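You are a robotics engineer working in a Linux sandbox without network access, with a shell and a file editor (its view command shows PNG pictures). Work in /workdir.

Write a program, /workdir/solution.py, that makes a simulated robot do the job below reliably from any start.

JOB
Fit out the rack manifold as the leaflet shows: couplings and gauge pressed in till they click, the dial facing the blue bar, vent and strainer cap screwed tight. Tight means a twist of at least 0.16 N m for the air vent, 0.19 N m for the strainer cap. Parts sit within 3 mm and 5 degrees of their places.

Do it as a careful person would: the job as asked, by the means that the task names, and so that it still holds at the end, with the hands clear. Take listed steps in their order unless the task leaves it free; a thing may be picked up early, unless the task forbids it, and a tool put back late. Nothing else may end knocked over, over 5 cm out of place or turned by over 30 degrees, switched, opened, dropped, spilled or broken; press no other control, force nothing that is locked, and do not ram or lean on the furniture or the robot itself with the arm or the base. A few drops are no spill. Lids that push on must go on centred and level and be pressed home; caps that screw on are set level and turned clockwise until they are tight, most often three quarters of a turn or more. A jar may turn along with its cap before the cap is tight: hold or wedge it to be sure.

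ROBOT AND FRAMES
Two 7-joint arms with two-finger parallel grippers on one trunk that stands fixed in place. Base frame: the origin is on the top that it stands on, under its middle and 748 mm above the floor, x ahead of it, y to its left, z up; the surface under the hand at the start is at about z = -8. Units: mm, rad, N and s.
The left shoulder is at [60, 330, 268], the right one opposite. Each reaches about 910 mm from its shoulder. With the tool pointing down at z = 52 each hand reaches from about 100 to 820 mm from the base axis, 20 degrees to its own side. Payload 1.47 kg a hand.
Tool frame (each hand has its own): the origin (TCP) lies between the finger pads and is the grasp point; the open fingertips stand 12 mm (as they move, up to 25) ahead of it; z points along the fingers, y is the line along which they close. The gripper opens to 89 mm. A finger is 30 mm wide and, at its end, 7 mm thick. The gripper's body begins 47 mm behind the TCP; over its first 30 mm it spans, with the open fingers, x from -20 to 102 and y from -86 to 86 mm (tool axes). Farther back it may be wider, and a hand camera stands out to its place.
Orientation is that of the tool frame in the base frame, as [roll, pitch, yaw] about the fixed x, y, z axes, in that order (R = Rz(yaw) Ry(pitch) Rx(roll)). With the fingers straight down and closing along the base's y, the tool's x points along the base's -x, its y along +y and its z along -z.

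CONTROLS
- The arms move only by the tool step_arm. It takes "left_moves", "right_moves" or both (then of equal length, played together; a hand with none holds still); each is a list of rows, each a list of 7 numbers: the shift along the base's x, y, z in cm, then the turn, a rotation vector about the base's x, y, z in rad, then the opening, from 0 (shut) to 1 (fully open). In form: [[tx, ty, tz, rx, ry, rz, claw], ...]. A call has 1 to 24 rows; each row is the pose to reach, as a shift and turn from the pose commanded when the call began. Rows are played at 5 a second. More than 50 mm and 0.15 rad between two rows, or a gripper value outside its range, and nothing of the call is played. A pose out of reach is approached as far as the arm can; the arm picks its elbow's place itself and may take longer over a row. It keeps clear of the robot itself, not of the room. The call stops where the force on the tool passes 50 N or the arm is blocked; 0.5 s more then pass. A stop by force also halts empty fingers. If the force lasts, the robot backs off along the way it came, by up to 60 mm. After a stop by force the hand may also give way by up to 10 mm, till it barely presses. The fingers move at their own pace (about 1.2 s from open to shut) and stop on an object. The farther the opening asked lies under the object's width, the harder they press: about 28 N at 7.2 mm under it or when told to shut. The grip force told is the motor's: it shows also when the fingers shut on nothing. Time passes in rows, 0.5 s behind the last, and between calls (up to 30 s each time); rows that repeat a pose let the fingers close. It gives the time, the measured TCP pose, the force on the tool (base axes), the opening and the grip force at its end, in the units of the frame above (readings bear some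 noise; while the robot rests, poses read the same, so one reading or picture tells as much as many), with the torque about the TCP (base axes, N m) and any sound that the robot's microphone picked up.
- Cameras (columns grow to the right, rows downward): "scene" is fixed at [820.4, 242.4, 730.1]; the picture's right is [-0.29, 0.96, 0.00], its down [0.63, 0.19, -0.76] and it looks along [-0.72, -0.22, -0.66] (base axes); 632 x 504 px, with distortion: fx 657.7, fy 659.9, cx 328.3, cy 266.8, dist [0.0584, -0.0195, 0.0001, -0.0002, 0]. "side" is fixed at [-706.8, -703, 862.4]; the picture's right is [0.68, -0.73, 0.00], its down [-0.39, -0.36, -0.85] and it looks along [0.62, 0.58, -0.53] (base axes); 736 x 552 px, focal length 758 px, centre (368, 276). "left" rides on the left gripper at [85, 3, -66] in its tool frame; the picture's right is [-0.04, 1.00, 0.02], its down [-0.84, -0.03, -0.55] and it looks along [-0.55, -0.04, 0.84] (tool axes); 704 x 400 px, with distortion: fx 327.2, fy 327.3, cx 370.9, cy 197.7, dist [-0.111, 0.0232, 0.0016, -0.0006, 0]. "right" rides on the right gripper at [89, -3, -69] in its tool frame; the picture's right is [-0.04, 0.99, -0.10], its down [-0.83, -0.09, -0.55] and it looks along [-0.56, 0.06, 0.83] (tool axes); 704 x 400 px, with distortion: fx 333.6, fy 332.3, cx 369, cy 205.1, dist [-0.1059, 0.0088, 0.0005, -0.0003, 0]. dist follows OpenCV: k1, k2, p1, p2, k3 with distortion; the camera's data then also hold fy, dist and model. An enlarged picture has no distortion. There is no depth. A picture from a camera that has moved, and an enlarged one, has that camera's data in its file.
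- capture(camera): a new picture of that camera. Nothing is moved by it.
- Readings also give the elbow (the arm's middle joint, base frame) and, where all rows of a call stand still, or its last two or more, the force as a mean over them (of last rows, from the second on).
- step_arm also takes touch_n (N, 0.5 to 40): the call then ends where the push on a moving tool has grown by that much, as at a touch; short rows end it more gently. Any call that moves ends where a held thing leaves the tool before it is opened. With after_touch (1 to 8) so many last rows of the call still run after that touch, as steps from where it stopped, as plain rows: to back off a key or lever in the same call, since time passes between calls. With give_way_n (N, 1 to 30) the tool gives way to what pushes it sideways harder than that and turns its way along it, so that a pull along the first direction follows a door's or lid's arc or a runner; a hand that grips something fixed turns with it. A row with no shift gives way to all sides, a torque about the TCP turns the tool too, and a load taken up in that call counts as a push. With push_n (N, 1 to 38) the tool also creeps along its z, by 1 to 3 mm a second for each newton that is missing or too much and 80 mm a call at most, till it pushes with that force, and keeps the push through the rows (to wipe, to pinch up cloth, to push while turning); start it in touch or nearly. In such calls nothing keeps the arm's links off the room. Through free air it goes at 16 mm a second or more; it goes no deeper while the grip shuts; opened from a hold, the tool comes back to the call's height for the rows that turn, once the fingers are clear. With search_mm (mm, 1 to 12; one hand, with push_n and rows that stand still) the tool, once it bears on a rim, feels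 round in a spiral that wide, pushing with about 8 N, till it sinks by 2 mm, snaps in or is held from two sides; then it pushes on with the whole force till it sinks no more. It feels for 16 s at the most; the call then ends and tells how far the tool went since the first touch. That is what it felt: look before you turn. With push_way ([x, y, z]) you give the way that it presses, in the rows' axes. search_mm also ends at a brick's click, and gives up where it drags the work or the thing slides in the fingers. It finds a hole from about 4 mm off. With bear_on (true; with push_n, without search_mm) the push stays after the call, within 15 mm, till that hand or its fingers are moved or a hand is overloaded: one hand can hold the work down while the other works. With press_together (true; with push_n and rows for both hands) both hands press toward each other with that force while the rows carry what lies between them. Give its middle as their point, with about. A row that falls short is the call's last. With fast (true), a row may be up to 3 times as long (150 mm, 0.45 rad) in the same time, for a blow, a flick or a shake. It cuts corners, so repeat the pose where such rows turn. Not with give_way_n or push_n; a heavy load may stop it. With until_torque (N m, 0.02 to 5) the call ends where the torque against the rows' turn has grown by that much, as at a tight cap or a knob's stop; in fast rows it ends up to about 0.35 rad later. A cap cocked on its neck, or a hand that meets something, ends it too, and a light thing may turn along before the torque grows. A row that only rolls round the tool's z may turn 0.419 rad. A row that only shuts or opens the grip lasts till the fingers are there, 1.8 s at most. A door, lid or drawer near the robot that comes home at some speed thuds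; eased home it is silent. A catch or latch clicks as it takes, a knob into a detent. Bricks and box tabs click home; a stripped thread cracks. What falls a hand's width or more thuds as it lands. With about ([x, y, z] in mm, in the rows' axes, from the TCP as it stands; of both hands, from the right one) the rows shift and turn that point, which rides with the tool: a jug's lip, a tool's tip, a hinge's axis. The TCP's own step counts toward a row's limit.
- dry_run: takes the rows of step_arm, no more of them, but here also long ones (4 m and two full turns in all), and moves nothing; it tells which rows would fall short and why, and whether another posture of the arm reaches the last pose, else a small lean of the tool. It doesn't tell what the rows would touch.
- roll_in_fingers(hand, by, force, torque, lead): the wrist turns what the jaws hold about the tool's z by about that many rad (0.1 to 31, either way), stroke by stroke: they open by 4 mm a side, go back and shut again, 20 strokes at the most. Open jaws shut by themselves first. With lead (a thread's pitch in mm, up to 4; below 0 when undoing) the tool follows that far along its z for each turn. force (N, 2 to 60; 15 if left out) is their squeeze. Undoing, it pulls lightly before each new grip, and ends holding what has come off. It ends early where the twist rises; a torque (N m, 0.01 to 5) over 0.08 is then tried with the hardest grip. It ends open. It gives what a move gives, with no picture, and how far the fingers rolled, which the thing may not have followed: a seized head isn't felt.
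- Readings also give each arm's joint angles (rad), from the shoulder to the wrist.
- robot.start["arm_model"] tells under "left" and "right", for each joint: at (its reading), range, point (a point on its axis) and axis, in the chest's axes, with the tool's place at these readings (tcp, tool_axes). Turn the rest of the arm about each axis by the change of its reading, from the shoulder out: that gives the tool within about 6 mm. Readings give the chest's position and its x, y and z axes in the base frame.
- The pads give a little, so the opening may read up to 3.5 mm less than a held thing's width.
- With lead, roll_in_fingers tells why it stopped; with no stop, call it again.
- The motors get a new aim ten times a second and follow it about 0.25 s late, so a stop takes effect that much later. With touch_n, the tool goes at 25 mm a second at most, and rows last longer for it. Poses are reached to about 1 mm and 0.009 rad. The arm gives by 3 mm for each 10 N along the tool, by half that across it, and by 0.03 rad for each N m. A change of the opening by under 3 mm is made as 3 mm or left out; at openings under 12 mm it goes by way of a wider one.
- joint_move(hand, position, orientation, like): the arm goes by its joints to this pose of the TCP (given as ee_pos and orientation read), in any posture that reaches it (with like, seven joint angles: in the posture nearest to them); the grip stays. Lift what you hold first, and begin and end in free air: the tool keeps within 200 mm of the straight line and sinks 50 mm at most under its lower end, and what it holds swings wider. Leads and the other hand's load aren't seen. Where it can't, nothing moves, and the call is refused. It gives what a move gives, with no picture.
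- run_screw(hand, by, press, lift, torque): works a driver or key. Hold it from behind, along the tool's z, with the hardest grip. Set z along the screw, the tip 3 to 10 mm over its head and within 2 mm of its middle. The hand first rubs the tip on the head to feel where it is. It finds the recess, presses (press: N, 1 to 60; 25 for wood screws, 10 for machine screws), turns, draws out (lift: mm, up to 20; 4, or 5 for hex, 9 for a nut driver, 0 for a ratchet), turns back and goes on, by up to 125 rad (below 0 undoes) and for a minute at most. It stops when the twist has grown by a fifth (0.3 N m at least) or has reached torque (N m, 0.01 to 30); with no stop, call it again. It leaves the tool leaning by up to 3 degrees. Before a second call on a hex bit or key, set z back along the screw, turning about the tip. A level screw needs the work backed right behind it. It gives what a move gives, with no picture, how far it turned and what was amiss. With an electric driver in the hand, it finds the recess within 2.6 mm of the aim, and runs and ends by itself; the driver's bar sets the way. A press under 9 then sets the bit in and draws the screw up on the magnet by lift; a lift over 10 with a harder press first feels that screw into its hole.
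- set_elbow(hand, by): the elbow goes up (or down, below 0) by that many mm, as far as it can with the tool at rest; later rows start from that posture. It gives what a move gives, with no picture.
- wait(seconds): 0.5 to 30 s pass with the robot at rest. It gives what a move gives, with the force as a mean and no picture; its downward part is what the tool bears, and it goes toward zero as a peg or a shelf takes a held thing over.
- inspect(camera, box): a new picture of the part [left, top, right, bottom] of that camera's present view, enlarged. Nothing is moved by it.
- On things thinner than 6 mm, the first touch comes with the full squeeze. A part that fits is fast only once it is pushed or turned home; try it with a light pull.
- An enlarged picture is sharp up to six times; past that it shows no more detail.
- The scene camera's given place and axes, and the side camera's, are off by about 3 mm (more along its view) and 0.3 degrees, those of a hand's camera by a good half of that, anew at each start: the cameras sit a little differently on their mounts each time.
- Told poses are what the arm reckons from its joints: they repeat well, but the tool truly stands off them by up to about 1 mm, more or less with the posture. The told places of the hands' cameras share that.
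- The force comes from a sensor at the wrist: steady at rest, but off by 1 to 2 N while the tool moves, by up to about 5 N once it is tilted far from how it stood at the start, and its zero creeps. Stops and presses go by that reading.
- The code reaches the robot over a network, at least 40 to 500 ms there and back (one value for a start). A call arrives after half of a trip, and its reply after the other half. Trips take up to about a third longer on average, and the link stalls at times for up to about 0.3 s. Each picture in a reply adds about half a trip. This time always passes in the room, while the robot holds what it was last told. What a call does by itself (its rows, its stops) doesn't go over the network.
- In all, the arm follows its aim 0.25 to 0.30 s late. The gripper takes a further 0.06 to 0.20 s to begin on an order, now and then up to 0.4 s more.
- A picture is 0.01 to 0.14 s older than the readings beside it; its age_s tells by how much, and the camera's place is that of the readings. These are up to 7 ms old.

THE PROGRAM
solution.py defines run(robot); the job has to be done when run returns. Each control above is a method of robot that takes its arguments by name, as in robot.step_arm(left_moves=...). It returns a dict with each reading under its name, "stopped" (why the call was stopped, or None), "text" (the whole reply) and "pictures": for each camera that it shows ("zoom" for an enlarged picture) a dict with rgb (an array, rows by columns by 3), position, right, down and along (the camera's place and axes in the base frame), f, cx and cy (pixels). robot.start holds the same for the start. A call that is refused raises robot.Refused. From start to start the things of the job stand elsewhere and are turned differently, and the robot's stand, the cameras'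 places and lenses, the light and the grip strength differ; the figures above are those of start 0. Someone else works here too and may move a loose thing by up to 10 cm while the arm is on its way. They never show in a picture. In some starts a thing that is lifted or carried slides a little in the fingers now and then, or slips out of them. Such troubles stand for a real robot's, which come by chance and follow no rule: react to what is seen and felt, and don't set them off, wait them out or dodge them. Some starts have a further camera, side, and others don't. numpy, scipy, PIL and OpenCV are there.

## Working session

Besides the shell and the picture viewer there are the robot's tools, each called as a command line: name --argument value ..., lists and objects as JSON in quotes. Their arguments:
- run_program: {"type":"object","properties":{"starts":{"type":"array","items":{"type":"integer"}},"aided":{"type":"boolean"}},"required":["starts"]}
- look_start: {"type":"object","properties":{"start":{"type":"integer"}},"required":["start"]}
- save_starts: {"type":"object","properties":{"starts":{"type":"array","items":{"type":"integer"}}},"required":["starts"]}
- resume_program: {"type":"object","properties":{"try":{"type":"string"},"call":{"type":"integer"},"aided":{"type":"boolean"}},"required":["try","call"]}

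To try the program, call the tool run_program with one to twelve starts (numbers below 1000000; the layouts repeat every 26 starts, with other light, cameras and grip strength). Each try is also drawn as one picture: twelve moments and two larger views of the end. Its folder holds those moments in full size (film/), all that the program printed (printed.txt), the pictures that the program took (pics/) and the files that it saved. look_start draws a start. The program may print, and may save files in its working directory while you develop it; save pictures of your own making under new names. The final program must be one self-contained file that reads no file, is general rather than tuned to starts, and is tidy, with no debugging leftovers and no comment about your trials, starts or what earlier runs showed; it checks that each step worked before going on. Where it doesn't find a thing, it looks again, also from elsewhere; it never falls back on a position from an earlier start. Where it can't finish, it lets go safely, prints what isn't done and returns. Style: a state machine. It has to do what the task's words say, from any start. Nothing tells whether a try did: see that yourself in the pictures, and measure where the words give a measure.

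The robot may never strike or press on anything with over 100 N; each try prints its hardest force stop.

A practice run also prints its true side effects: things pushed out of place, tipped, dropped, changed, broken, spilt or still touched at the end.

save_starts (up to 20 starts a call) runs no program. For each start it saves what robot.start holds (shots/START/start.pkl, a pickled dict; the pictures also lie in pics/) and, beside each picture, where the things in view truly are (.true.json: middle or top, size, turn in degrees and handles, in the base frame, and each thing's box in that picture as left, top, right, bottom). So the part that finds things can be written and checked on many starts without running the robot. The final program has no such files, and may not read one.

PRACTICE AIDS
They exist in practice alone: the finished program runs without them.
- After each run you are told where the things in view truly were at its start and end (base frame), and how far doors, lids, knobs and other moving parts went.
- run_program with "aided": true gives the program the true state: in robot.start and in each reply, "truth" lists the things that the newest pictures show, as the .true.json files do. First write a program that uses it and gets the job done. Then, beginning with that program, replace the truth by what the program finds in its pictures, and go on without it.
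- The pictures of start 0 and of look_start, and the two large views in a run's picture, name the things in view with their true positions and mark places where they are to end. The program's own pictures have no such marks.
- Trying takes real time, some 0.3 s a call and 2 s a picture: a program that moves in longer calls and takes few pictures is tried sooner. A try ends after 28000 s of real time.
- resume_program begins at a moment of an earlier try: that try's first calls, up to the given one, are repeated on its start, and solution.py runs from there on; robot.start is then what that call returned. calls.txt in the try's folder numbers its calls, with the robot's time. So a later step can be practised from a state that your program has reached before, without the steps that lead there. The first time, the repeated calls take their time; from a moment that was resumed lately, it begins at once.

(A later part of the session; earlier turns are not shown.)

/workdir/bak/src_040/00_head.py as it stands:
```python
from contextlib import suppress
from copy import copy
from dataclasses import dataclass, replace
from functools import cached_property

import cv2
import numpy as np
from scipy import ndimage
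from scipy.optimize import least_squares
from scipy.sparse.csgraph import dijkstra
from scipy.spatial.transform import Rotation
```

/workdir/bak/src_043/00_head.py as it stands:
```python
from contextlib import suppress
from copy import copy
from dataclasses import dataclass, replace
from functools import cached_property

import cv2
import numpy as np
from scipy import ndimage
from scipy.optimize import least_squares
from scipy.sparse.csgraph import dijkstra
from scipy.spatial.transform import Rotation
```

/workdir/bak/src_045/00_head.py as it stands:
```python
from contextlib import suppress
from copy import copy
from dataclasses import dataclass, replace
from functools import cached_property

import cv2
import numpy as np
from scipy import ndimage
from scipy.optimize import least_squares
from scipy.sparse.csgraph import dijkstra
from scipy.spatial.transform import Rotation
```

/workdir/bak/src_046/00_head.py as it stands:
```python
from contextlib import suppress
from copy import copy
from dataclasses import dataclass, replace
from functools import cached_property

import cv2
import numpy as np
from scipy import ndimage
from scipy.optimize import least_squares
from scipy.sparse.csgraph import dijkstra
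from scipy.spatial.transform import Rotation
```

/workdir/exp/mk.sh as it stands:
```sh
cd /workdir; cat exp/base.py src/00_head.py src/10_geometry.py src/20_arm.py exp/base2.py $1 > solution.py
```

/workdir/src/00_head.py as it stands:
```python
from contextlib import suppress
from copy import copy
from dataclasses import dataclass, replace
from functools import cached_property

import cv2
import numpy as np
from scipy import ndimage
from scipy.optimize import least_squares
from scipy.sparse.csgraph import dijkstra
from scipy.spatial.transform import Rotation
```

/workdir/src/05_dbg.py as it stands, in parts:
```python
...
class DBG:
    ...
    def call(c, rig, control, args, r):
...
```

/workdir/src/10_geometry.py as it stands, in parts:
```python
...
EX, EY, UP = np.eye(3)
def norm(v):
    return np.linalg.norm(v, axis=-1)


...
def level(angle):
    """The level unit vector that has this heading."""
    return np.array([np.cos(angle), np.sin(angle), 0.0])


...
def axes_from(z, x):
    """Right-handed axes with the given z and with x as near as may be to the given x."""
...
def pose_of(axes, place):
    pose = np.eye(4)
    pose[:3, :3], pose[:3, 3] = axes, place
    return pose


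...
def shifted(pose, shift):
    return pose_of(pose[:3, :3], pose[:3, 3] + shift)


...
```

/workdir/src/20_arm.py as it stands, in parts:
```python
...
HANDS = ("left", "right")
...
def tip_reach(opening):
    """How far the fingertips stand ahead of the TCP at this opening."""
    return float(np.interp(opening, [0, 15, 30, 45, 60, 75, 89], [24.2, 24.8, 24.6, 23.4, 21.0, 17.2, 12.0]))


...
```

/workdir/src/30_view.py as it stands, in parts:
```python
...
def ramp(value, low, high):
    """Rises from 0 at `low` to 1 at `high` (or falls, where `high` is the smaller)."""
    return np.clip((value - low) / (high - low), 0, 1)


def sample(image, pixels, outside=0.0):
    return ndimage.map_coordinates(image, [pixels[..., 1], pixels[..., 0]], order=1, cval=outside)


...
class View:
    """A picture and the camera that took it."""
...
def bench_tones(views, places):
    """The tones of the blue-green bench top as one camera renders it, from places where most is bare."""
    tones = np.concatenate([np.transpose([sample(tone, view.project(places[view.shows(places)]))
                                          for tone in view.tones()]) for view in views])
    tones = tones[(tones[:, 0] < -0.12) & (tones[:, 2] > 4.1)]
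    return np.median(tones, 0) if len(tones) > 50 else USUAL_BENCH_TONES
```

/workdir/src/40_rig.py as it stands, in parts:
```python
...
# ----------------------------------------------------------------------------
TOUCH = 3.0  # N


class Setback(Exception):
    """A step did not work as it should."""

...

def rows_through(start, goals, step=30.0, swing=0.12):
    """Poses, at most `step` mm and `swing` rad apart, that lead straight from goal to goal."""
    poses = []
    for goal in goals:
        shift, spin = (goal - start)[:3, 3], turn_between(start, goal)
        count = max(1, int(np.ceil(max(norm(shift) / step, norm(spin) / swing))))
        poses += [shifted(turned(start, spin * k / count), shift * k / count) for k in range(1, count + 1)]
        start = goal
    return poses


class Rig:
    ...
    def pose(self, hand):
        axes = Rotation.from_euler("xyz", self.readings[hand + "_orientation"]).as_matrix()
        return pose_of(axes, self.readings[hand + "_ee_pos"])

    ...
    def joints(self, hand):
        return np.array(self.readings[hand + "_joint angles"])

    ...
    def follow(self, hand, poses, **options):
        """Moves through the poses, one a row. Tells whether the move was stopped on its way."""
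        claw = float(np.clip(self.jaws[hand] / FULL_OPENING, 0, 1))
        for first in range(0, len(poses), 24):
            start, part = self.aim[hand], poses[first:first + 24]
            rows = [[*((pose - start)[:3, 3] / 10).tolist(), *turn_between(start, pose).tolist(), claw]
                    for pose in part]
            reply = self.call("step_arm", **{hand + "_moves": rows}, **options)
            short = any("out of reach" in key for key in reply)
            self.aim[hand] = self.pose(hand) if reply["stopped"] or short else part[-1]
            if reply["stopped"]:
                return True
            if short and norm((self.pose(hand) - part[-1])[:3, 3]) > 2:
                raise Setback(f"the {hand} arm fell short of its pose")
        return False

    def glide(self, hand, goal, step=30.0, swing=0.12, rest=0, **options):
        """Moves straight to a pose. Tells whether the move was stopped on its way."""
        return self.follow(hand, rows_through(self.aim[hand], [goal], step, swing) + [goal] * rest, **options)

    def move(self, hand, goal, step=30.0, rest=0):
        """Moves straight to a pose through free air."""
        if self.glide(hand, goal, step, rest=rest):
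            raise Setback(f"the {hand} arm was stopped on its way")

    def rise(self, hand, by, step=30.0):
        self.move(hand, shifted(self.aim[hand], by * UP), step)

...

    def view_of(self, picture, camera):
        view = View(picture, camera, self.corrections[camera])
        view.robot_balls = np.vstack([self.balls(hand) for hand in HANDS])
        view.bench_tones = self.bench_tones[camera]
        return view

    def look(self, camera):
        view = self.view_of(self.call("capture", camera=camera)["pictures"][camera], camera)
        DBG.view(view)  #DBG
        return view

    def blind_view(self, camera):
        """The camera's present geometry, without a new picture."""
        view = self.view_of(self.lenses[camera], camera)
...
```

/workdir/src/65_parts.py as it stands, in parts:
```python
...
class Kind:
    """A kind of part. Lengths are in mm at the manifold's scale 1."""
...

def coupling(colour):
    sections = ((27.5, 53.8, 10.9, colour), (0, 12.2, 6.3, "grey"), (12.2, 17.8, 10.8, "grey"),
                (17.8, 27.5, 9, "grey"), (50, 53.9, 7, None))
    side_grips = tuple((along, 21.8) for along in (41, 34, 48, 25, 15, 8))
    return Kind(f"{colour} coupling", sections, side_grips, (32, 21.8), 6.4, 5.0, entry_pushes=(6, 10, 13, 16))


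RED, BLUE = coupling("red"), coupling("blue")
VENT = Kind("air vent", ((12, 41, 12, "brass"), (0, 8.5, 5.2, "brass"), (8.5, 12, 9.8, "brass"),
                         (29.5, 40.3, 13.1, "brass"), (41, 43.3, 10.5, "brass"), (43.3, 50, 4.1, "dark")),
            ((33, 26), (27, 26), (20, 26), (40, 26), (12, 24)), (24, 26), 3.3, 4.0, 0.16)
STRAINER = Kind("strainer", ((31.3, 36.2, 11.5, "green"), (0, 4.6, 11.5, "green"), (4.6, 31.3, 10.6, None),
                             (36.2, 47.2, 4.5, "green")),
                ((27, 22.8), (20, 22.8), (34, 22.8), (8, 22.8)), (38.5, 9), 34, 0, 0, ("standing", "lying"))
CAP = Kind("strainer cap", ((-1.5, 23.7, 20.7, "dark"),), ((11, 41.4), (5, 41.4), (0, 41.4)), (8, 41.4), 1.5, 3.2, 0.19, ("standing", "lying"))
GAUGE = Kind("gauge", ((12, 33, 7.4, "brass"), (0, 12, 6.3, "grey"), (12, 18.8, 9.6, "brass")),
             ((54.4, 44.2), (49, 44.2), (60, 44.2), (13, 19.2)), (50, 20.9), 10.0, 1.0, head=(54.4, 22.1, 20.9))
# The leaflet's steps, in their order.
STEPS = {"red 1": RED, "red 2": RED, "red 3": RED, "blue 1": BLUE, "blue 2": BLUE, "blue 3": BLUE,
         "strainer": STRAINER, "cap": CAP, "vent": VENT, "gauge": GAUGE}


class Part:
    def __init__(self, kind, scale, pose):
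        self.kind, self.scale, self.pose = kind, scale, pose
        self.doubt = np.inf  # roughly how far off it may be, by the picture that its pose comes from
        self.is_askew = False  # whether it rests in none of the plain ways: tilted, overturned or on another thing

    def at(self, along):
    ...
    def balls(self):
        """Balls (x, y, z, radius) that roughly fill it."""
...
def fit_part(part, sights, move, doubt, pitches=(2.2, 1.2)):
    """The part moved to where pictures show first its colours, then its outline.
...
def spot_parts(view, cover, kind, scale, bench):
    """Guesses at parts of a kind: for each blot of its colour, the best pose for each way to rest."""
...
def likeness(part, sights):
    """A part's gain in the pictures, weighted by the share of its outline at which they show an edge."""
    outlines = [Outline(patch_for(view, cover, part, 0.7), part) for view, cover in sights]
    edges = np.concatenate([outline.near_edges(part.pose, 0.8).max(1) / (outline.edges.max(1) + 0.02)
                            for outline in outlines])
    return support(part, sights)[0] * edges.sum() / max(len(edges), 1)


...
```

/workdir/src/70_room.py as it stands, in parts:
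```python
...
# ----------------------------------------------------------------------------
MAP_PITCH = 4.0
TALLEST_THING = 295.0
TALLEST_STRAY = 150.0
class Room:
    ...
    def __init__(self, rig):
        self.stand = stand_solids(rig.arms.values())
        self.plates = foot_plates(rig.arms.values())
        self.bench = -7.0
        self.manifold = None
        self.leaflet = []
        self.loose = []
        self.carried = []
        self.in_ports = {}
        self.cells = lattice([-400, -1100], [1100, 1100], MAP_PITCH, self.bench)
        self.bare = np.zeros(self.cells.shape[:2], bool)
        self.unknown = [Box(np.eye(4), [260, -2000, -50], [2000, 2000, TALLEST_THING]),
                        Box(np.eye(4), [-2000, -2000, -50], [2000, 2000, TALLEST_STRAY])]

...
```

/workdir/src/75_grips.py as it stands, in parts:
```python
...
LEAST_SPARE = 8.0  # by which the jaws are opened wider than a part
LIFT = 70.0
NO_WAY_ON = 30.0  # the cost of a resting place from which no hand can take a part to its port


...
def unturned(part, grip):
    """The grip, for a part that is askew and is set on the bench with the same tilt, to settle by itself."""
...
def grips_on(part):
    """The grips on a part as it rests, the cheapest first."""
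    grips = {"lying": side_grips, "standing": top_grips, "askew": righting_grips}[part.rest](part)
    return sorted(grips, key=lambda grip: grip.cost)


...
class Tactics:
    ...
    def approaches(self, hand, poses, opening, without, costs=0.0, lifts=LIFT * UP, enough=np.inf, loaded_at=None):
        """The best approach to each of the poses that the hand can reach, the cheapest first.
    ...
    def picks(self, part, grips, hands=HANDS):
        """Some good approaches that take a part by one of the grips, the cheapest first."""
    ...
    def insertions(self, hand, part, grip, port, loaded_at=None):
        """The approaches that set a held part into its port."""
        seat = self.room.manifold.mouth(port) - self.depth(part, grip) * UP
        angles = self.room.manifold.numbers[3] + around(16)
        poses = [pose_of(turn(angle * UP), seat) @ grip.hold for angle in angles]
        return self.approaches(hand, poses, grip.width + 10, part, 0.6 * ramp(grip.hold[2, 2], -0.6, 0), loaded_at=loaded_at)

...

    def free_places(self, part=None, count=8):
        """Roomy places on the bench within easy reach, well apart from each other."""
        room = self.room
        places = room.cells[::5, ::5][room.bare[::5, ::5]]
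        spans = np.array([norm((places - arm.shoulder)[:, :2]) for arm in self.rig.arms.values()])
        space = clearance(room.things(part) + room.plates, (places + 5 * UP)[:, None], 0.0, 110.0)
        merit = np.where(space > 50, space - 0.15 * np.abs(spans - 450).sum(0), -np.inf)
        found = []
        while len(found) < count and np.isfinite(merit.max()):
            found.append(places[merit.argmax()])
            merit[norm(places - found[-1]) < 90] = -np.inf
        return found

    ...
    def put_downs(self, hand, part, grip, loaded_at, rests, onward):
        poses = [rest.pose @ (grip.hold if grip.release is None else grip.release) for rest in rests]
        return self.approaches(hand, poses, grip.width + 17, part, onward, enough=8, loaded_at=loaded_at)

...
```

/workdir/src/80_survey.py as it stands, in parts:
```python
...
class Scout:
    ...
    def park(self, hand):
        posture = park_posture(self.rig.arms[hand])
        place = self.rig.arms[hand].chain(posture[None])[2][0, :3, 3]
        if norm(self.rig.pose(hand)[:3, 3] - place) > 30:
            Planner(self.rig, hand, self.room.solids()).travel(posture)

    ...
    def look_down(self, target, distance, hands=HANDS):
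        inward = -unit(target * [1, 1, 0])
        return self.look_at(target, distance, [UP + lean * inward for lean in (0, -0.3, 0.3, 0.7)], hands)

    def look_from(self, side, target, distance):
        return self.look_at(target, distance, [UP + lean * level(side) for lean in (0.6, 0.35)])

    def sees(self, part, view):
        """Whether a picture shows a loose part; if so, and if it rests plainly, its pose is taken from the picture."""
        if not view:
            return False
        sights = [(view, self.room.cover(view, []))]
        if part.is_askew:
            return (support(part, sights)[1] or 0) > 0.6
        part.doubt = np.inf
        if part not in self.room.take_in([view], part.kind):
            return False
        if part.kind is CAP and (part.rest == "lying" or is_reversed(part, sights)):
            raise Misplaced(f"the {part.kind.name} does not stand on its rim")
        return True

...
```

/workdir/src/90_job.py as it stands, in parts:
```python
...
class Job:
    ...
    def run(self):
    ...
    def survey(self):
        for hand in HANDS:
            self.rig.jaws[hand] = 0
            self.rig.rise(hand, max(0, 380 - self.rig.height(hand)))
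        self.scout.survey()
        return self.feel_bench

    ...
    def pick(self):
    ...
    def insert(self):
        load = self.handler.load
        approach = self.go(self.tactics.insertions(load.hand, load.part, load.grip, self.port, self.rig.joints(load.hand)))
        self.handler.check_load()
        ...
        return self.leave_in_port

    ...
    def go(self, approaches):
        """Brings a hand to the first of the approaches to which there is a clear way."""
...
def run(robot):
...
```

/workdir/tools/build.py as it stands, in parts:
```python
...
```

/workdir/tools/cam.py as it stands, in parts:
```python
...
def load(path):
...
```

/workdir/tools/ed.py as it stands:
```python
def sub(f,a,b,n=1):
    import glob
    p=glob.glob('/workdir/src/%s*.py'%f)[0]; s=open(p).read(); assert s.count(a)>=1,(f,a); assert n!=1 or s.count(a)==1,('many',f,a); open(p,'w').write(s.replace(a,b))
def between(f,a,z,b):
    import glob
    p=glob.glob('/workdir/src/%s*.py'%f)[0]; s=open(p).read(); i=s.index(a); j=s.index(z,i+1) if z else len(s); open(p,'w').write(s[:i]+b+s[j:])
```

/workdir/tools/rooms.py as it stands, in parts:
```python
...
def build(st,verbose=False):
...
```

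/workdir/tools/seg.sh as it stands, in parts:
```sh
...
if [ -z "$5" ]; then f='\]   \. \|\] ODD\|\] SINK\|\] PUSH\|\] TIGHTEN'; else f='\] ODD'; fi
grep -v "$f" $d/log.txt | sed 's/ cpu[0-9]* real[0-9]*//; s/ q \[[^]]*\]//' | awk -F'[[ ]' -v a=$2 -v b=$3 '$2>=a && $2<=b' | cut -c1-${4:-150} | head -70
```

```bash
cd /workdir && cat > tools/lint.py <<'E'
"""unused names / long lines in the final build"""
import ast,subprocess,collections,re
subprocess.run('python3 /workdir/tools/build.py --final --out /tmp/final.py',shell=True,check=True)
src=open('/tmp/final.py').read(); tree=ast.parse(src)
uses=collections.Counter()
for n in ast.walk(tree):
    if isinstance(n,ast.Name) and isinstance(n.ctx,ast.Load): uses[n.id]+=1
    if isinstance(n,ast.Attribute) and isinstance(n.ctx,ast.Load): uses[n.attr]+=1
    if isinstance(n,ast.AugAssign) and isinstance(n.target,ast.Name): pass
for n in ast.walk(tree):
    if isinstance(n,(ast.FunctionDef,ast.ClassDef)) and not uses[n.name] and not n.name.startswith('__'): print('unused def',n.name,n.lineno)
    if isinstance(n,ast.Attribute) and isinstance(n.ctx,ast.Store) and not uses[n.attr]: print('unused attr',n.attr,n.lineno)
    if isinstance(n,(ast.Import,ast.ImportFrom)):
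        for a in n.names:
            if not uses[a.asname or a.name]: print('unused import',a.name)
    if isinstance(n,ast.FunctionDef):
        loads={m.id for m in ast.walk(n) if isinstance(m,ast.Name) and isinstance(m.ctx,ast.Load)}
        stores={m.id for m in ast.walk(n) if isinstance(m,ast.Name) and isinstance(m.ctx,ast.Store)}|{a.arg for a in n.args.args}
        for s in stores-loads-{'_','self'}: print('unused local',n.name,s,n.lineno)
for n in tree.body:
    if isinstance(n,ast.Assign):
        for t in ast.walk(n):
            if isinstance(t,ast.Name) and isinstance(t.ctx,ast.Store) and not uses[t.id]: print('unused const',t.id)
# defaults never overridden
calls=collections.defaultdict(list)
for n in ast.walk(tree):
    if isinstance(n,ast.Call): calls[getattr(n.func,'attr',getattr(n.func,'id',None))].append(n)
for c in ast.walk(tree):
    for n in getattr(c,'body',[]) if isinstance(getattr(c,'body',None),list) else []:
        if isinstance(n,ast.FunctionDef):
            args=[a.arg for a in n.args.args if a.arg!='self']; name=c.name if n.name=='__init__' else n.name
            for i,a in enumerate(args):
                if i>=len(args)-len(n.args.defaults) and not any(len(k.args)>i or any(isinstance(x,ast.Starred) for x in k.args) or a in [w.arg for w in k.keywords] for k in calls[name]): print('default only',name,a)
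import builtins
defined={n.name for n in ast.walk(tree) if isinstance(n,(ast.FunctionDef,ast.ClassDef))}|{n.id for n in ast.walk(tree) if isinstance(n,ast.Name) and isinstance(n.ctx,ast.Store)}|{n.arg for n in ast.walk(tree) if isinstance(n,ast.arg)}|{a.asname or a.name for n in ast.walk(tree) if isinstance(n,(ast.Import,ast.ImportFrom)) for a in n.names}|{n.name for n in ast.walk(tree) if isinstance(n,ast.ExceptHandler)}
for n in ast.walk(tree):
    if isinstance(n,ast.Name) and n.id not in defined and not hasattr(builtins,n.id): print('UNDEFINED',n.id,n.lineno)
for i,l in enumerate(src.splitlines(),1):
    if len(l)>120: print('long',i,len(l),l.strip())
    if 'DBG' in l or l!=l.rstrip(): print('dirty',i,l)
print(len(src.splitlines()),'lines')
E
python3 tools/lint.py
```

```text
unused def zoom 668
default only sample outside
default only glide swing
default only move rest
default only rise step
default only free_places count
long 304 121 """Postures of several kinds that reach the poses, one of them like `near`: (index of the pose, joint angles)."""
long 731 122 """Gap between the whole arm and everything else, and between the TCP and the height `floor`, for each posture."""
long 789 121 cost += (0.4 if self.hazard else 0.12) * (norm((joints - start) * [1, 1, 1, 1, 0.8, 0.8, 0.5]) + 4 * wrist_flips)
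long 840 121 + nodes[chance.integers(len(nodes), size=extra)] * (1 - share) + chance.normal(0, 0.3, (extra, 7)))
long 1137 143 CAP = Kind("strainer cap", ((-1.5, 23.7, 20.7, "dark"),), ((11, 41.4), (5, 41.4), (0, 41.4)), (8, 41.4), 1.5, 3.2, 0.19, ("standing", "lying"))
long 1481 121 found = max(part, fit_part(found, sights, slide, np.array([3.0]), (1.2, 0.6)), key=lambda fit: likeness(fit, sights))
long 1605 124 self.loose, self.carried = ([known for known in parts if known is not part] for parts in (self.loose, self.carried))
long 1625 123 guesses += [guess for kind in kinds for guess in spot_parts(view, cover, kind, self.manifold.scale, self.bench)
long 1690 122 """Looks for a lacking part, however it may rest, in pictures from several sides of a place. Gives it, or None."""
long 1747 123 found += [(kind.length / 2 * UP + aside * EY, UP, kind.length, 1 + abs(aside) / 10) for aside in (0, -5, 5, -9, 9)]
long 1765 123 cuts = [cut - (way if cut @ down > 0 else edge) * (cut @ down) / ((way if cut @ down > 0 else edge) @ down)
long 1803 132 upright = [replace(top_grip(part, angle, lean), release=shifted(top_grip(part, angle, 0.6 * lean).hold, 6 * abs(lean) * UP))
long 1947 125 return [unturned(part, grip) for grip in grips if grip.way_out @ part.pose[2, :3] > 0.25] if part.is_askew else grips
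long 1958 125 return self.approaches(hand, poses, grip.width + 10, part, 0.6 * ramp(grip.hold[2, 2], -0.6, 0), loaded_at=loaded_at)
long 1994 124 poses = [pose_of(axes_from(-UP, level(k * np.pi / 2)), place + tip_reach(0) * UP) for k, place in enumerate(places)]
long 2011 122 """Approaches, each with the turn (clockwise) that takes a part in its port nearest to `angle`; the best first."""
long 2017 123 options.append((approach.cost + 0.3 * abs(wanted) + 6 * abs(wanted - possible) ** 0.5, approach, possible))
long 2093 122 costs.append(min((pick.cost for pick in Tactics(self.rig, room).picks(part, grips_on(part))), default=np.inf))
long 2175 125 if self.sees(part, self.look_down(part.centre, 230) if side is None else self.look_from(side, part.centre, 250)):
long 2537 124 """Turns the hand about its own axis, clockwise as seen from behind. Gives how far it got, and if it was stopped."""
long 2557 125 """Opens the jaws, turns the hand and shuts them again. Gives how far it turned and the torque that reads as none."""
long 2727 126 approach = self.go(self.tactics.put_downs(load.hand, load.part, load.grip, self.rig.joints(load.hand), rests, onward))
long 2737 123 approach = self.go(self.tactics.insertions(load.hand, load.part, load.grip, self.port, self.rig.joints(load.hand)))
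2843 lines
```

```bash
cd /workdir && python3 - <<'E'
import sys; sys.path.insert(0,'tools')
from ed import *
p='src/00_head.py'; s=open(p).read()
open(p,'w').write('''"""Fits out the rack manifold: six couplings, the strainer with its cap, the air vent and the gauge.

`Job`, at the end of this file, is the state machine. Its main path is

    survey -> feel_bench -> choose -> pick -> insert -> leave_in_port -> fasten -> step_done -> choose ... -> finish

where `fasten` leads to `press`, `seat`, `screw` or `face_dial`, as the part needs. A part that is awkward to take
goes by way of `put_down`, and one that is missing by way of `find`. A check that fails raises a `Setback`, which
leads to `recover`.

Units are mm, rad, N and N m. A pose is a 4 x 4 matrix, in the base frame unless another frame is named.
"""
'''+s)
between('40','    def view_of(self',None,'''    def look(self, camera):
        view = View(self.call("capture", camera=camera)["pictures"][camera], camera, self.corrections[camera])
        view.robot_balls = np.vstack([self.balls(hand) for hand in HANDS])
        view.bench_tones = self.bench_tones[camera]
        DBG.view(view)  #DBG
        return view
''')
sub('30','def sample(image, pixels, outside=0.0):\n    return ndimage.map_coordinates(image, [pixels[..., 1], pixels[..., 0]], order=1, cval=outside)',
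 'def sample(image, pixels):\n    return ndimage.map_coordinates(image, [pixels[..., 1], pixels[..., 0]], order=1)')
sub('40','''    def glide(self, hand, goal, step=30.0, swing=0.12, rest=0, **options):''','''    def glide(self, hand, goal, step, rest=0, **options):''')
sub('40','''[goal], step, swing) + [goal] * rest''','''[goal], step) + [goal] * rest''')
sub('40','''def rows_through(start, goals, step=30.0, swing=0.12):
    """Poses, at most `step` mm and `swing` rad apart, that lead straight from goal to goal."""''','''def rows_through(start, goals, step=ROW_SHIFT):
    """Poses, one for each row and at most `step` mm apart, that lead straight from goal to goal."""''')
sub('40','norm(spin) / swing','norm(spin) / ROW_TURN')
sub('40','TOUCH = 3.0  # N\n','TOUCH = 3.0  # N\nROW_SHIFT = 30.0\nROW_TURN = 0.12\nMOST_ROWS = 24\n')
sub('40','''        for first in range(0, len(poses), 24):
            start, part = self.aim[hand], poses[first:first + 24]''','''        for first in range(0, len(poses), MOST_ROWS):
            start, part = self.aim[hand], poses[first:first + MOST_ROWS]''')
sub('40','''    def move(self, hand, goal, step=30.0, rest=0):''','''    def move(self, hand, goal, step=ROW_SHIFT):''')
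sub('40','self.glide(hand, goal, step, rest=rest):','self.glide(hand, goal, step):')
sub('40','''    def rise(self, hand, by, step=30.0):
        self.move(hand, shifted(self.aim[hand], by * UP), step)''','''    def rise(self, hand, by):
        self.move(hand, shifted(self.aim[hand], by * UP))''')
sub('75','def free_places(self, part=None, count=8):','def free_places(self, part=None):')
sub('75','while len(found) < count and','while len(found) < MOST_PLACES and')
sub('75','LIFT = 70.0\n','LIFT = 70.0\nMOST_PLACES = 8  # on the bench that are weighed against each other\n')
sub('20','"""Postures of several kinds that reach the poses, one of them like `near`: (index of the pose, joint angles)."""','"""Postures of several kinds, one like `near`, that reach the poses: (index of the pose, joint angles)."""')
sub('50','"""Gap between the whole arm and everything else, and between the TCP and the height `floor`, for each posture."""','"""For each posture, the least gap from the arm to anything else, and from the TCP down to `floor`."""')
sub('50','''        cost += (0.4 if self.hazard else 0.12) * (norm((joints - start) * [1, 1, 1, 1, 0.8, 0.8, 0.5]) + 4 * wrist_flips)''',
'''        movement = norm((joints - start) * [1, 1, 1, 1, 0.8, 0.8, 0.5]) + 4 * wrist_flips
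        cost += (0.4 if self.hazard else 0.12) * movement''')
sub('50','''                      + nodes[chance.integers(len(nodes), size=extra)] * (1 - share) + chance.normal(0, 0.3, (extra, 7)))''',
'''                      + nodes[chance.integers(len(nodes), size=extra)] * (1 - share)
                      + chance.normal(0, 0.3, (extra, 7)))''')
between('65','def coupling(colour):','# The leaflet','''def coupling(colour):
    return Kind(f"{colour} coupling",
                sections=((27.5, 53.8, 10.9, colour), (0, 12.2, 6.3, "grey"), (12.2, 17.8, 10.8, "grey"),
                          (17.8, 27.5, 9, "grey"), (50, 53.9, 7, None)),
                side_grips=tuple((along, 21.8) for along in (41, 34, 48, 25, 15, 8)),
                top_grip=(32, 21.8), entry=6.4, travel=5.0, entry_pushes=(6, 10, 13, 16))


RED, BLUE = coupling("red"), coupling("blue")
VENT = Kind("air vent",
            sections=((12, 41, 12, "brass"), (0, 8.5, 5.2, "brass"), (8.5, 12, 9.8, "brass"),
                      (29.5, 40.3, 13.1, "brass"), (41, 43.3, 10.5, "brass"), (43.3, 50, 4.1, "dark")),
            side_grips=((33, 26), (27, 26), (20, 26), (40, 26), (12, 24)),
            top_grip=(24, 26), entry=3.3, travel=4.0, twist=0.16)
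STRAINER = Kind("strainer",
                sections=((31.3, 36.2, 11.5, "green"), (0, 4.6, 11.5, "green"), (4.6, 31.3, 10.6, None),
                          (36.2, 47.2, 4.5, "green")),
                side_grips=((27, 22.8), (20, 22.8), (34, 22.8), (8, 22.8)),
                top_grip=(38.5, 9), entry=34, travel=0, rests=("standing", "lying"))
CAP = Kind("strainer cap",
           sections=((-1.5, 23.7, 20.7, "dark"),),
           side_grips=((11, 41.4), (5, 41.4), (0, 41.4)),
           top_grip=(8, 41.4), entry=1.5, travel=3.2, twist=0.19, rests=("standing", "lying"))
GAUGE = Kind("gauge",
             sections=((12, 33, 7.4, "brass"), (0, 12, 6.3, "grey"), (12, 18.8, 9.6, "brass")),
             side_grips=((54.4, 44.2), (49, 44.2), (60, 44.2), (13, 19.2)),
             top_grip=(50, 20.9), entry=10.0, travel=1.0, head=(54.4, 22.1, 20.9))
''')
sub('65','''    found = max(part, fit_part(found, sights, slide, np.array([3.0]), (1.2, 0.6)), key=lambda fit: likeness(fit, sights))
''','''    found = fit_part(found, sights, slide, np.array([3.0]), (1.2, 0.6))
    found = max(part, found, key=lambda fit: likeness(fit, sights))
''')
sub('70','''        self.loose, self.carried = ([known for known in parts if known is not part] for parts in (self.loose, self.carried))
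''','''        self.loose = [known for known in self.loose if known is not part]
        self.carried = [known for known in self.carried if known is not part]
''')
sub('70','''            guesses += [guess for kind in kinds for guess in spot_parts(view, cover, kind, self.manifold.scale, self.bench)
''','''            guesses += [guess for kind in kinds
                        for guess in spot_parts(view, cover, kind, self.manifold.scale, self.bench)
''')
sub('70','"""Looks for a lacking part, however it may rest, in pictures from several sides of a place. Gives it, or None."""','"""A lacking part, however it may rest, as pictures from several sides of a place show it; or None."""')
sub('75','''        found += [(kind.length / 2 * UP + aside * EY, UP, kind.length, 1 + abs(aside) / 10) for aside in (0, -5, 5, -9, 9)]''',
'''        found += [(kind.length / 2 * UP + aside * EY, UP, kind.length, 1 + abs(aside) / 10)
                  for aside in (0, -5, 5, -9, 9)]''')
sub('75','''                cuts = [cut - (way if cut @ down > 0 else edge) * (cut @ down) / ((way if cut @ down > 0 else edge) @ down)
                        for cut in cuts]''','''                borders = [way if cut @ down > 0 else edge for cut in cuts]
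                cuts = [cut - border * (cut @ down) / (border @ down) for cut, border in zip(cuts, borders)]''')
sub('75','''        upright = [replace(top_grip(part, angle, lean), release=shifted(top_grip(part, angle, 0.6 * lean).hold, 6 * abs(lean) * UP))''',
'''        upright = [replace(top_grip(part, angle, lean),
                           release=shifted(top_grip(part, angle, 0.6 * lean).hold, 6 * abs(lean) * UP))''')
sub('75','''        return [unturned(part, grip) for grip in grips if grip.way_out @ part.pose[2, :3] > 0.25] if part.is_askew else grips''',
'''        if part.is_askew:
            return [unturned(part, grip) for grip in grips if grip.way_out @ part.pose[2, :3] > 0.25]
        return grips''')
sub('75','''        return self.approaches(hand, poses, grip.width + 10, part, 0.6 * ramp(grip.hold[2, 2], -0.6, 0), loaded_at=loaded_at)''',
'''        cost = 0.6 * ramp(grip.hold[2, 2], -0.6, 0)
        return self.approaches(hand, poses, grip.width + 10, part, cost, loaded_at=loaded_at)''')
sub('75','''        poses = [pose_of(axes_from(-UP, level(k * np.pi / 2)), place + tip_reach(0) * UP) for k, place in enumerate(places)]''',
'''        poses = [pose_of(axes_from(-UP, level(k * np.pi / 2)), place + tip_reach(0) * UP)
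                 for k, place in enumerate(places)]''')
sub('75','"""Approaches, each with the turn (clockwise) that takes a part in its port nearest to `angle`; the best first."""','"""Approaches to a part in its port, the best first, each with its turn (clockwise) nearest to `angle`."""')
sub('75','''                options.append((approach.cost + 0.3 * abs(wanted) + 6 * abs(wanted - possible) ** 0.5, approach, possible))''',
'''                cost = approach.cost + 0.3 * abs(wanted) + 6 * abs(wanted - possible) ** 0.5
                options.append((cost, approach, possible))''')
sub('75','''            costs.append(min((pick.cost for pick in Tactics(self.rig, room).picks(part, grips_on(part))), default=np.inf))''',
'''            picks = Tactics(self.rig, room).picks(part, grips_on(part))
            costs.append(picks[0].cost if picks else np.inf)''')
sub('80','''            if self.sees(part, self.look_down(part.centre, 230) if side is None else self.look_from(side, part.centre, 250)):''',
'''            view = self.look_down(part.centre, 230) if side is None else self.look_from(side, part.centre, 250)
            if self.sees(part, view):''')
sub('85','"""Turns the hand about its own axis, clockwise as seen from behind. Gives how far it got, and if it was stopped."""','"""Turns the hand clockwise about its own axis. Gives how far it got, and whether it was stopped."""')
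sub('85','"""Opens the jaws, turns the hand and shuts them again. Gives how far it turned and the torque that reads as none."""','"""Opens the jaws, turns the hand and shuts them. Gives the turn made and the torque that reads as none."""')
sub('90','''        approach = self.go(self.tactics.put_downs(load.hand, load.part, load.grip, self.rig.joints(load.hand), rests, onward))''',
'''        joints = self.rig.joints(load.hand)
        approach = self.go(self.tactics.put_downs(load.hand, load.part, load.grip, joints, rests, onward))''')
sub('90','''        approach = self.go(self.tactics.insertions(load.hand, load.part, load.grip, self.port, self.rig.joints(load.hand)))''',
'''        joints = self.rig.joints(load.hand)
        approach = self.go(self.tactics.insertions(load.hand, load.part, load.grip, self.port, joints))''')
sub('70','        self.bench = -7.0\n','        self.bench = ROUGH_BENCH_HEIGHT\n')
sub('70','MAP_PITCH = 4.0\n','ROUGH_BENCH_HEIGHT = -7.0  # serves only till the bench has been seen and touched\nMAP_PITCH = 4.0\n')
E
python3 tools/lint.py; grep -n "blind_view\|view_of\|\.zoom(" tools/*.py | head
```

```text
2864 lines
```

```bash
cd /workdir && grep -h 'SETBACK\|UNSEEN\|PLAN\|STRAY\|ODD\|TRUE air' runs/045_start251/log.txt | sed 's/ cpu[0-9]* real[0-9]*//' | cut -c1-170 | tail -62; cat runs/045_start251/printed.txt | tail -3
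```

```text
[791 1725s] ODD 25.0 [ -6.05 -10.93]
[791 1725s] ODD 33 [-0.31 -1.48]
[791 1725s] ODD 27 [-1.1  -3.49]
[791 1725s] ODD 20 [-4.48 -5.38]
[791 1725s] ODD 40 [-0.01 -0.72]
[791 1725s] ODD 12 [-5.78 -7.16]
[791 1725s] ODD 25.0 [-5.28 -9.43]
[791 1725s] SETBACK Misplaced no hand can get at the air vent
[814 1786s] STRAY air vent [ 127.24 -373.83    2.78] [-0.16 -0.99  0.01] True [0.9] 2.27
[814 1786s] ODD 33 [-4.11 -6.33]
[814 1786s] ODD 27 [-6.54 -7.56]
[814 1786s] ODD 20 [ -9.53 -10.34]
[814 1786s] ODD 40 [-3.69 -4.59]
[814 1786s] ODD 12 [-11.2  -12.13]
[814 1786s] ODD 25.0 [ -8.84 -13.28]
[814 1786s] ODD 33 [-3.32 -4.18]
[814 1786s] ODD 27 [-3.9  -4.82]
[814 1786s] ODD 20 [-7.99 -8.78]
[814 1786s] ODD 40 [-2.82 -3.86]
[814 1786s] ODD 12 [-7.35 -8.86]
[814 1786s] ODD 25.0 [ -6.03 -11.5 ]
[814 1786s] ODD 33 [-0.29 -1.43]
[814 1786s] ODD 27 [-1.1  -3.41]
[814 1786s] ODD 20 [-4.32 -5.27]
[814 1786s] ODD 40 [ 0.69 -0.82]
[814 1786s] ODD 12 [-5.67 -7.72]
[814 1786s] ODD 25.0 [-5.15 -9.02]
[814 1786s] SETBACK Misplaced no hand can get at the air vent
[837 1854s] STRAY air vent [ 126.93 -373.75    2.59] [-0.15 -0.99  0.01] True [0.88] 2.47
[837 1854s] ODD 33 [-3.75 -5.36]
[837 1854s] ODD 27 [-6.85 -7.69]
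[837 1854s] ODD 20 [-10.68 -11.24]
[837 1854s] ODD 40 [-3.7  -4.81]
[837 1854s] ODD 12 [-11.27 -12.73]
[837 1854s] ODD 25.0 [-10.16 -13.16]
[837 1854s] ODD 33 [-2.81 -3.81]
[837 1854s] ODD 27 [-4.01 -5.5 ]
[837 1854s] ODD 20 [-7.97 -9.06]
[837 1854s] ODD 40 [-2.24 -3.43]
[837 1854s] ODD 12 [-8.53 -9.67]
[837 1854s] ODD 25.0 [ -7.33 -10.53]
[837 1854s] ODD 33 [ 0.11 -1.44]
[837 1854s] ODD 27 [-0.83 -3.41]
[837 1854s] ODD 20 [-4.12 -5.12]
[837 1854s] ODD 40 [1.05 0.47]
[837 1854s] ODD 12 [-5.53 -7.08]
[837 1854s] ODD 25.0 [-5.74 -9.63]
[837 1854s] PLAN air vent [ 127.38 -373.79    5.02] lying right None cost 17.19 z [-0.37  0.23 -0.9 ] x [ 0.88  0.4  -0.26] open 45.44
[840 1881s] TRUE air vent [ 128.1  -374.37    5.02]
[845 1892s] SETBACK Setback the right arm was stopped on its way
[867 1933s] STRAY air vent [ 125.01 -382.62    3.39] [-0.04 -1.    0.01] True [0.94] 1.66
[867 1933s] ODD 33 [-2.48 -2.96]
[867 1933s] ODD 27 [-4.73 -5.95]
[867 1933s] ODD 20 [-6.74 -7.7 ]
[867 1933s] ODD 40 [ 0.57 -1.34]
[867 1933s] ODD 12 [-8.98 -9.72]
[867 1933s] ODD 25.0 [ -7.51 -11.92]
[867 1933s] PLAN air vent [ 125.32 -382.5     5.02] lying right None cost 15.77 z [-0.87  0.06 -0.48] x [-0.47 -0.37  0.8 ] open 45.44
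[870 1960s] TRUE air vent [ 122.24 -387.25    5.02]
[870 1960s] SETBACK Setback the air vent has moved
[871 1962s] PLAN gauge [ 386.52 -444.88    2.12] lying right None cost 6.92 z [-0.82  0.    0.57] x [-0.57  0.   -0.82] open 38.01
[888 1996s] PLAN gauge [ 420.01 -100.74    2.12] lying left gauge cost 2.47 z [-0.82  0.   -0.57] x [-0.57  0.    0.82] open 65.37
Not done: vent (the air vent has moved)
```

```bash
cd /workdir && python3 - <<'E'
import sys; sys.path.insert(0,'tools')
from ed import *
sub('90','''        for hand in HANDS:
            self.scout.park(hand)
        return None''','''        for hand in HANDS:
            with suppress(NoWay):
                self.scout.park(hand)
        return None''')
E
python3 tools/build.py && cp -r src bak/src_049
```

```text
(no output)
```

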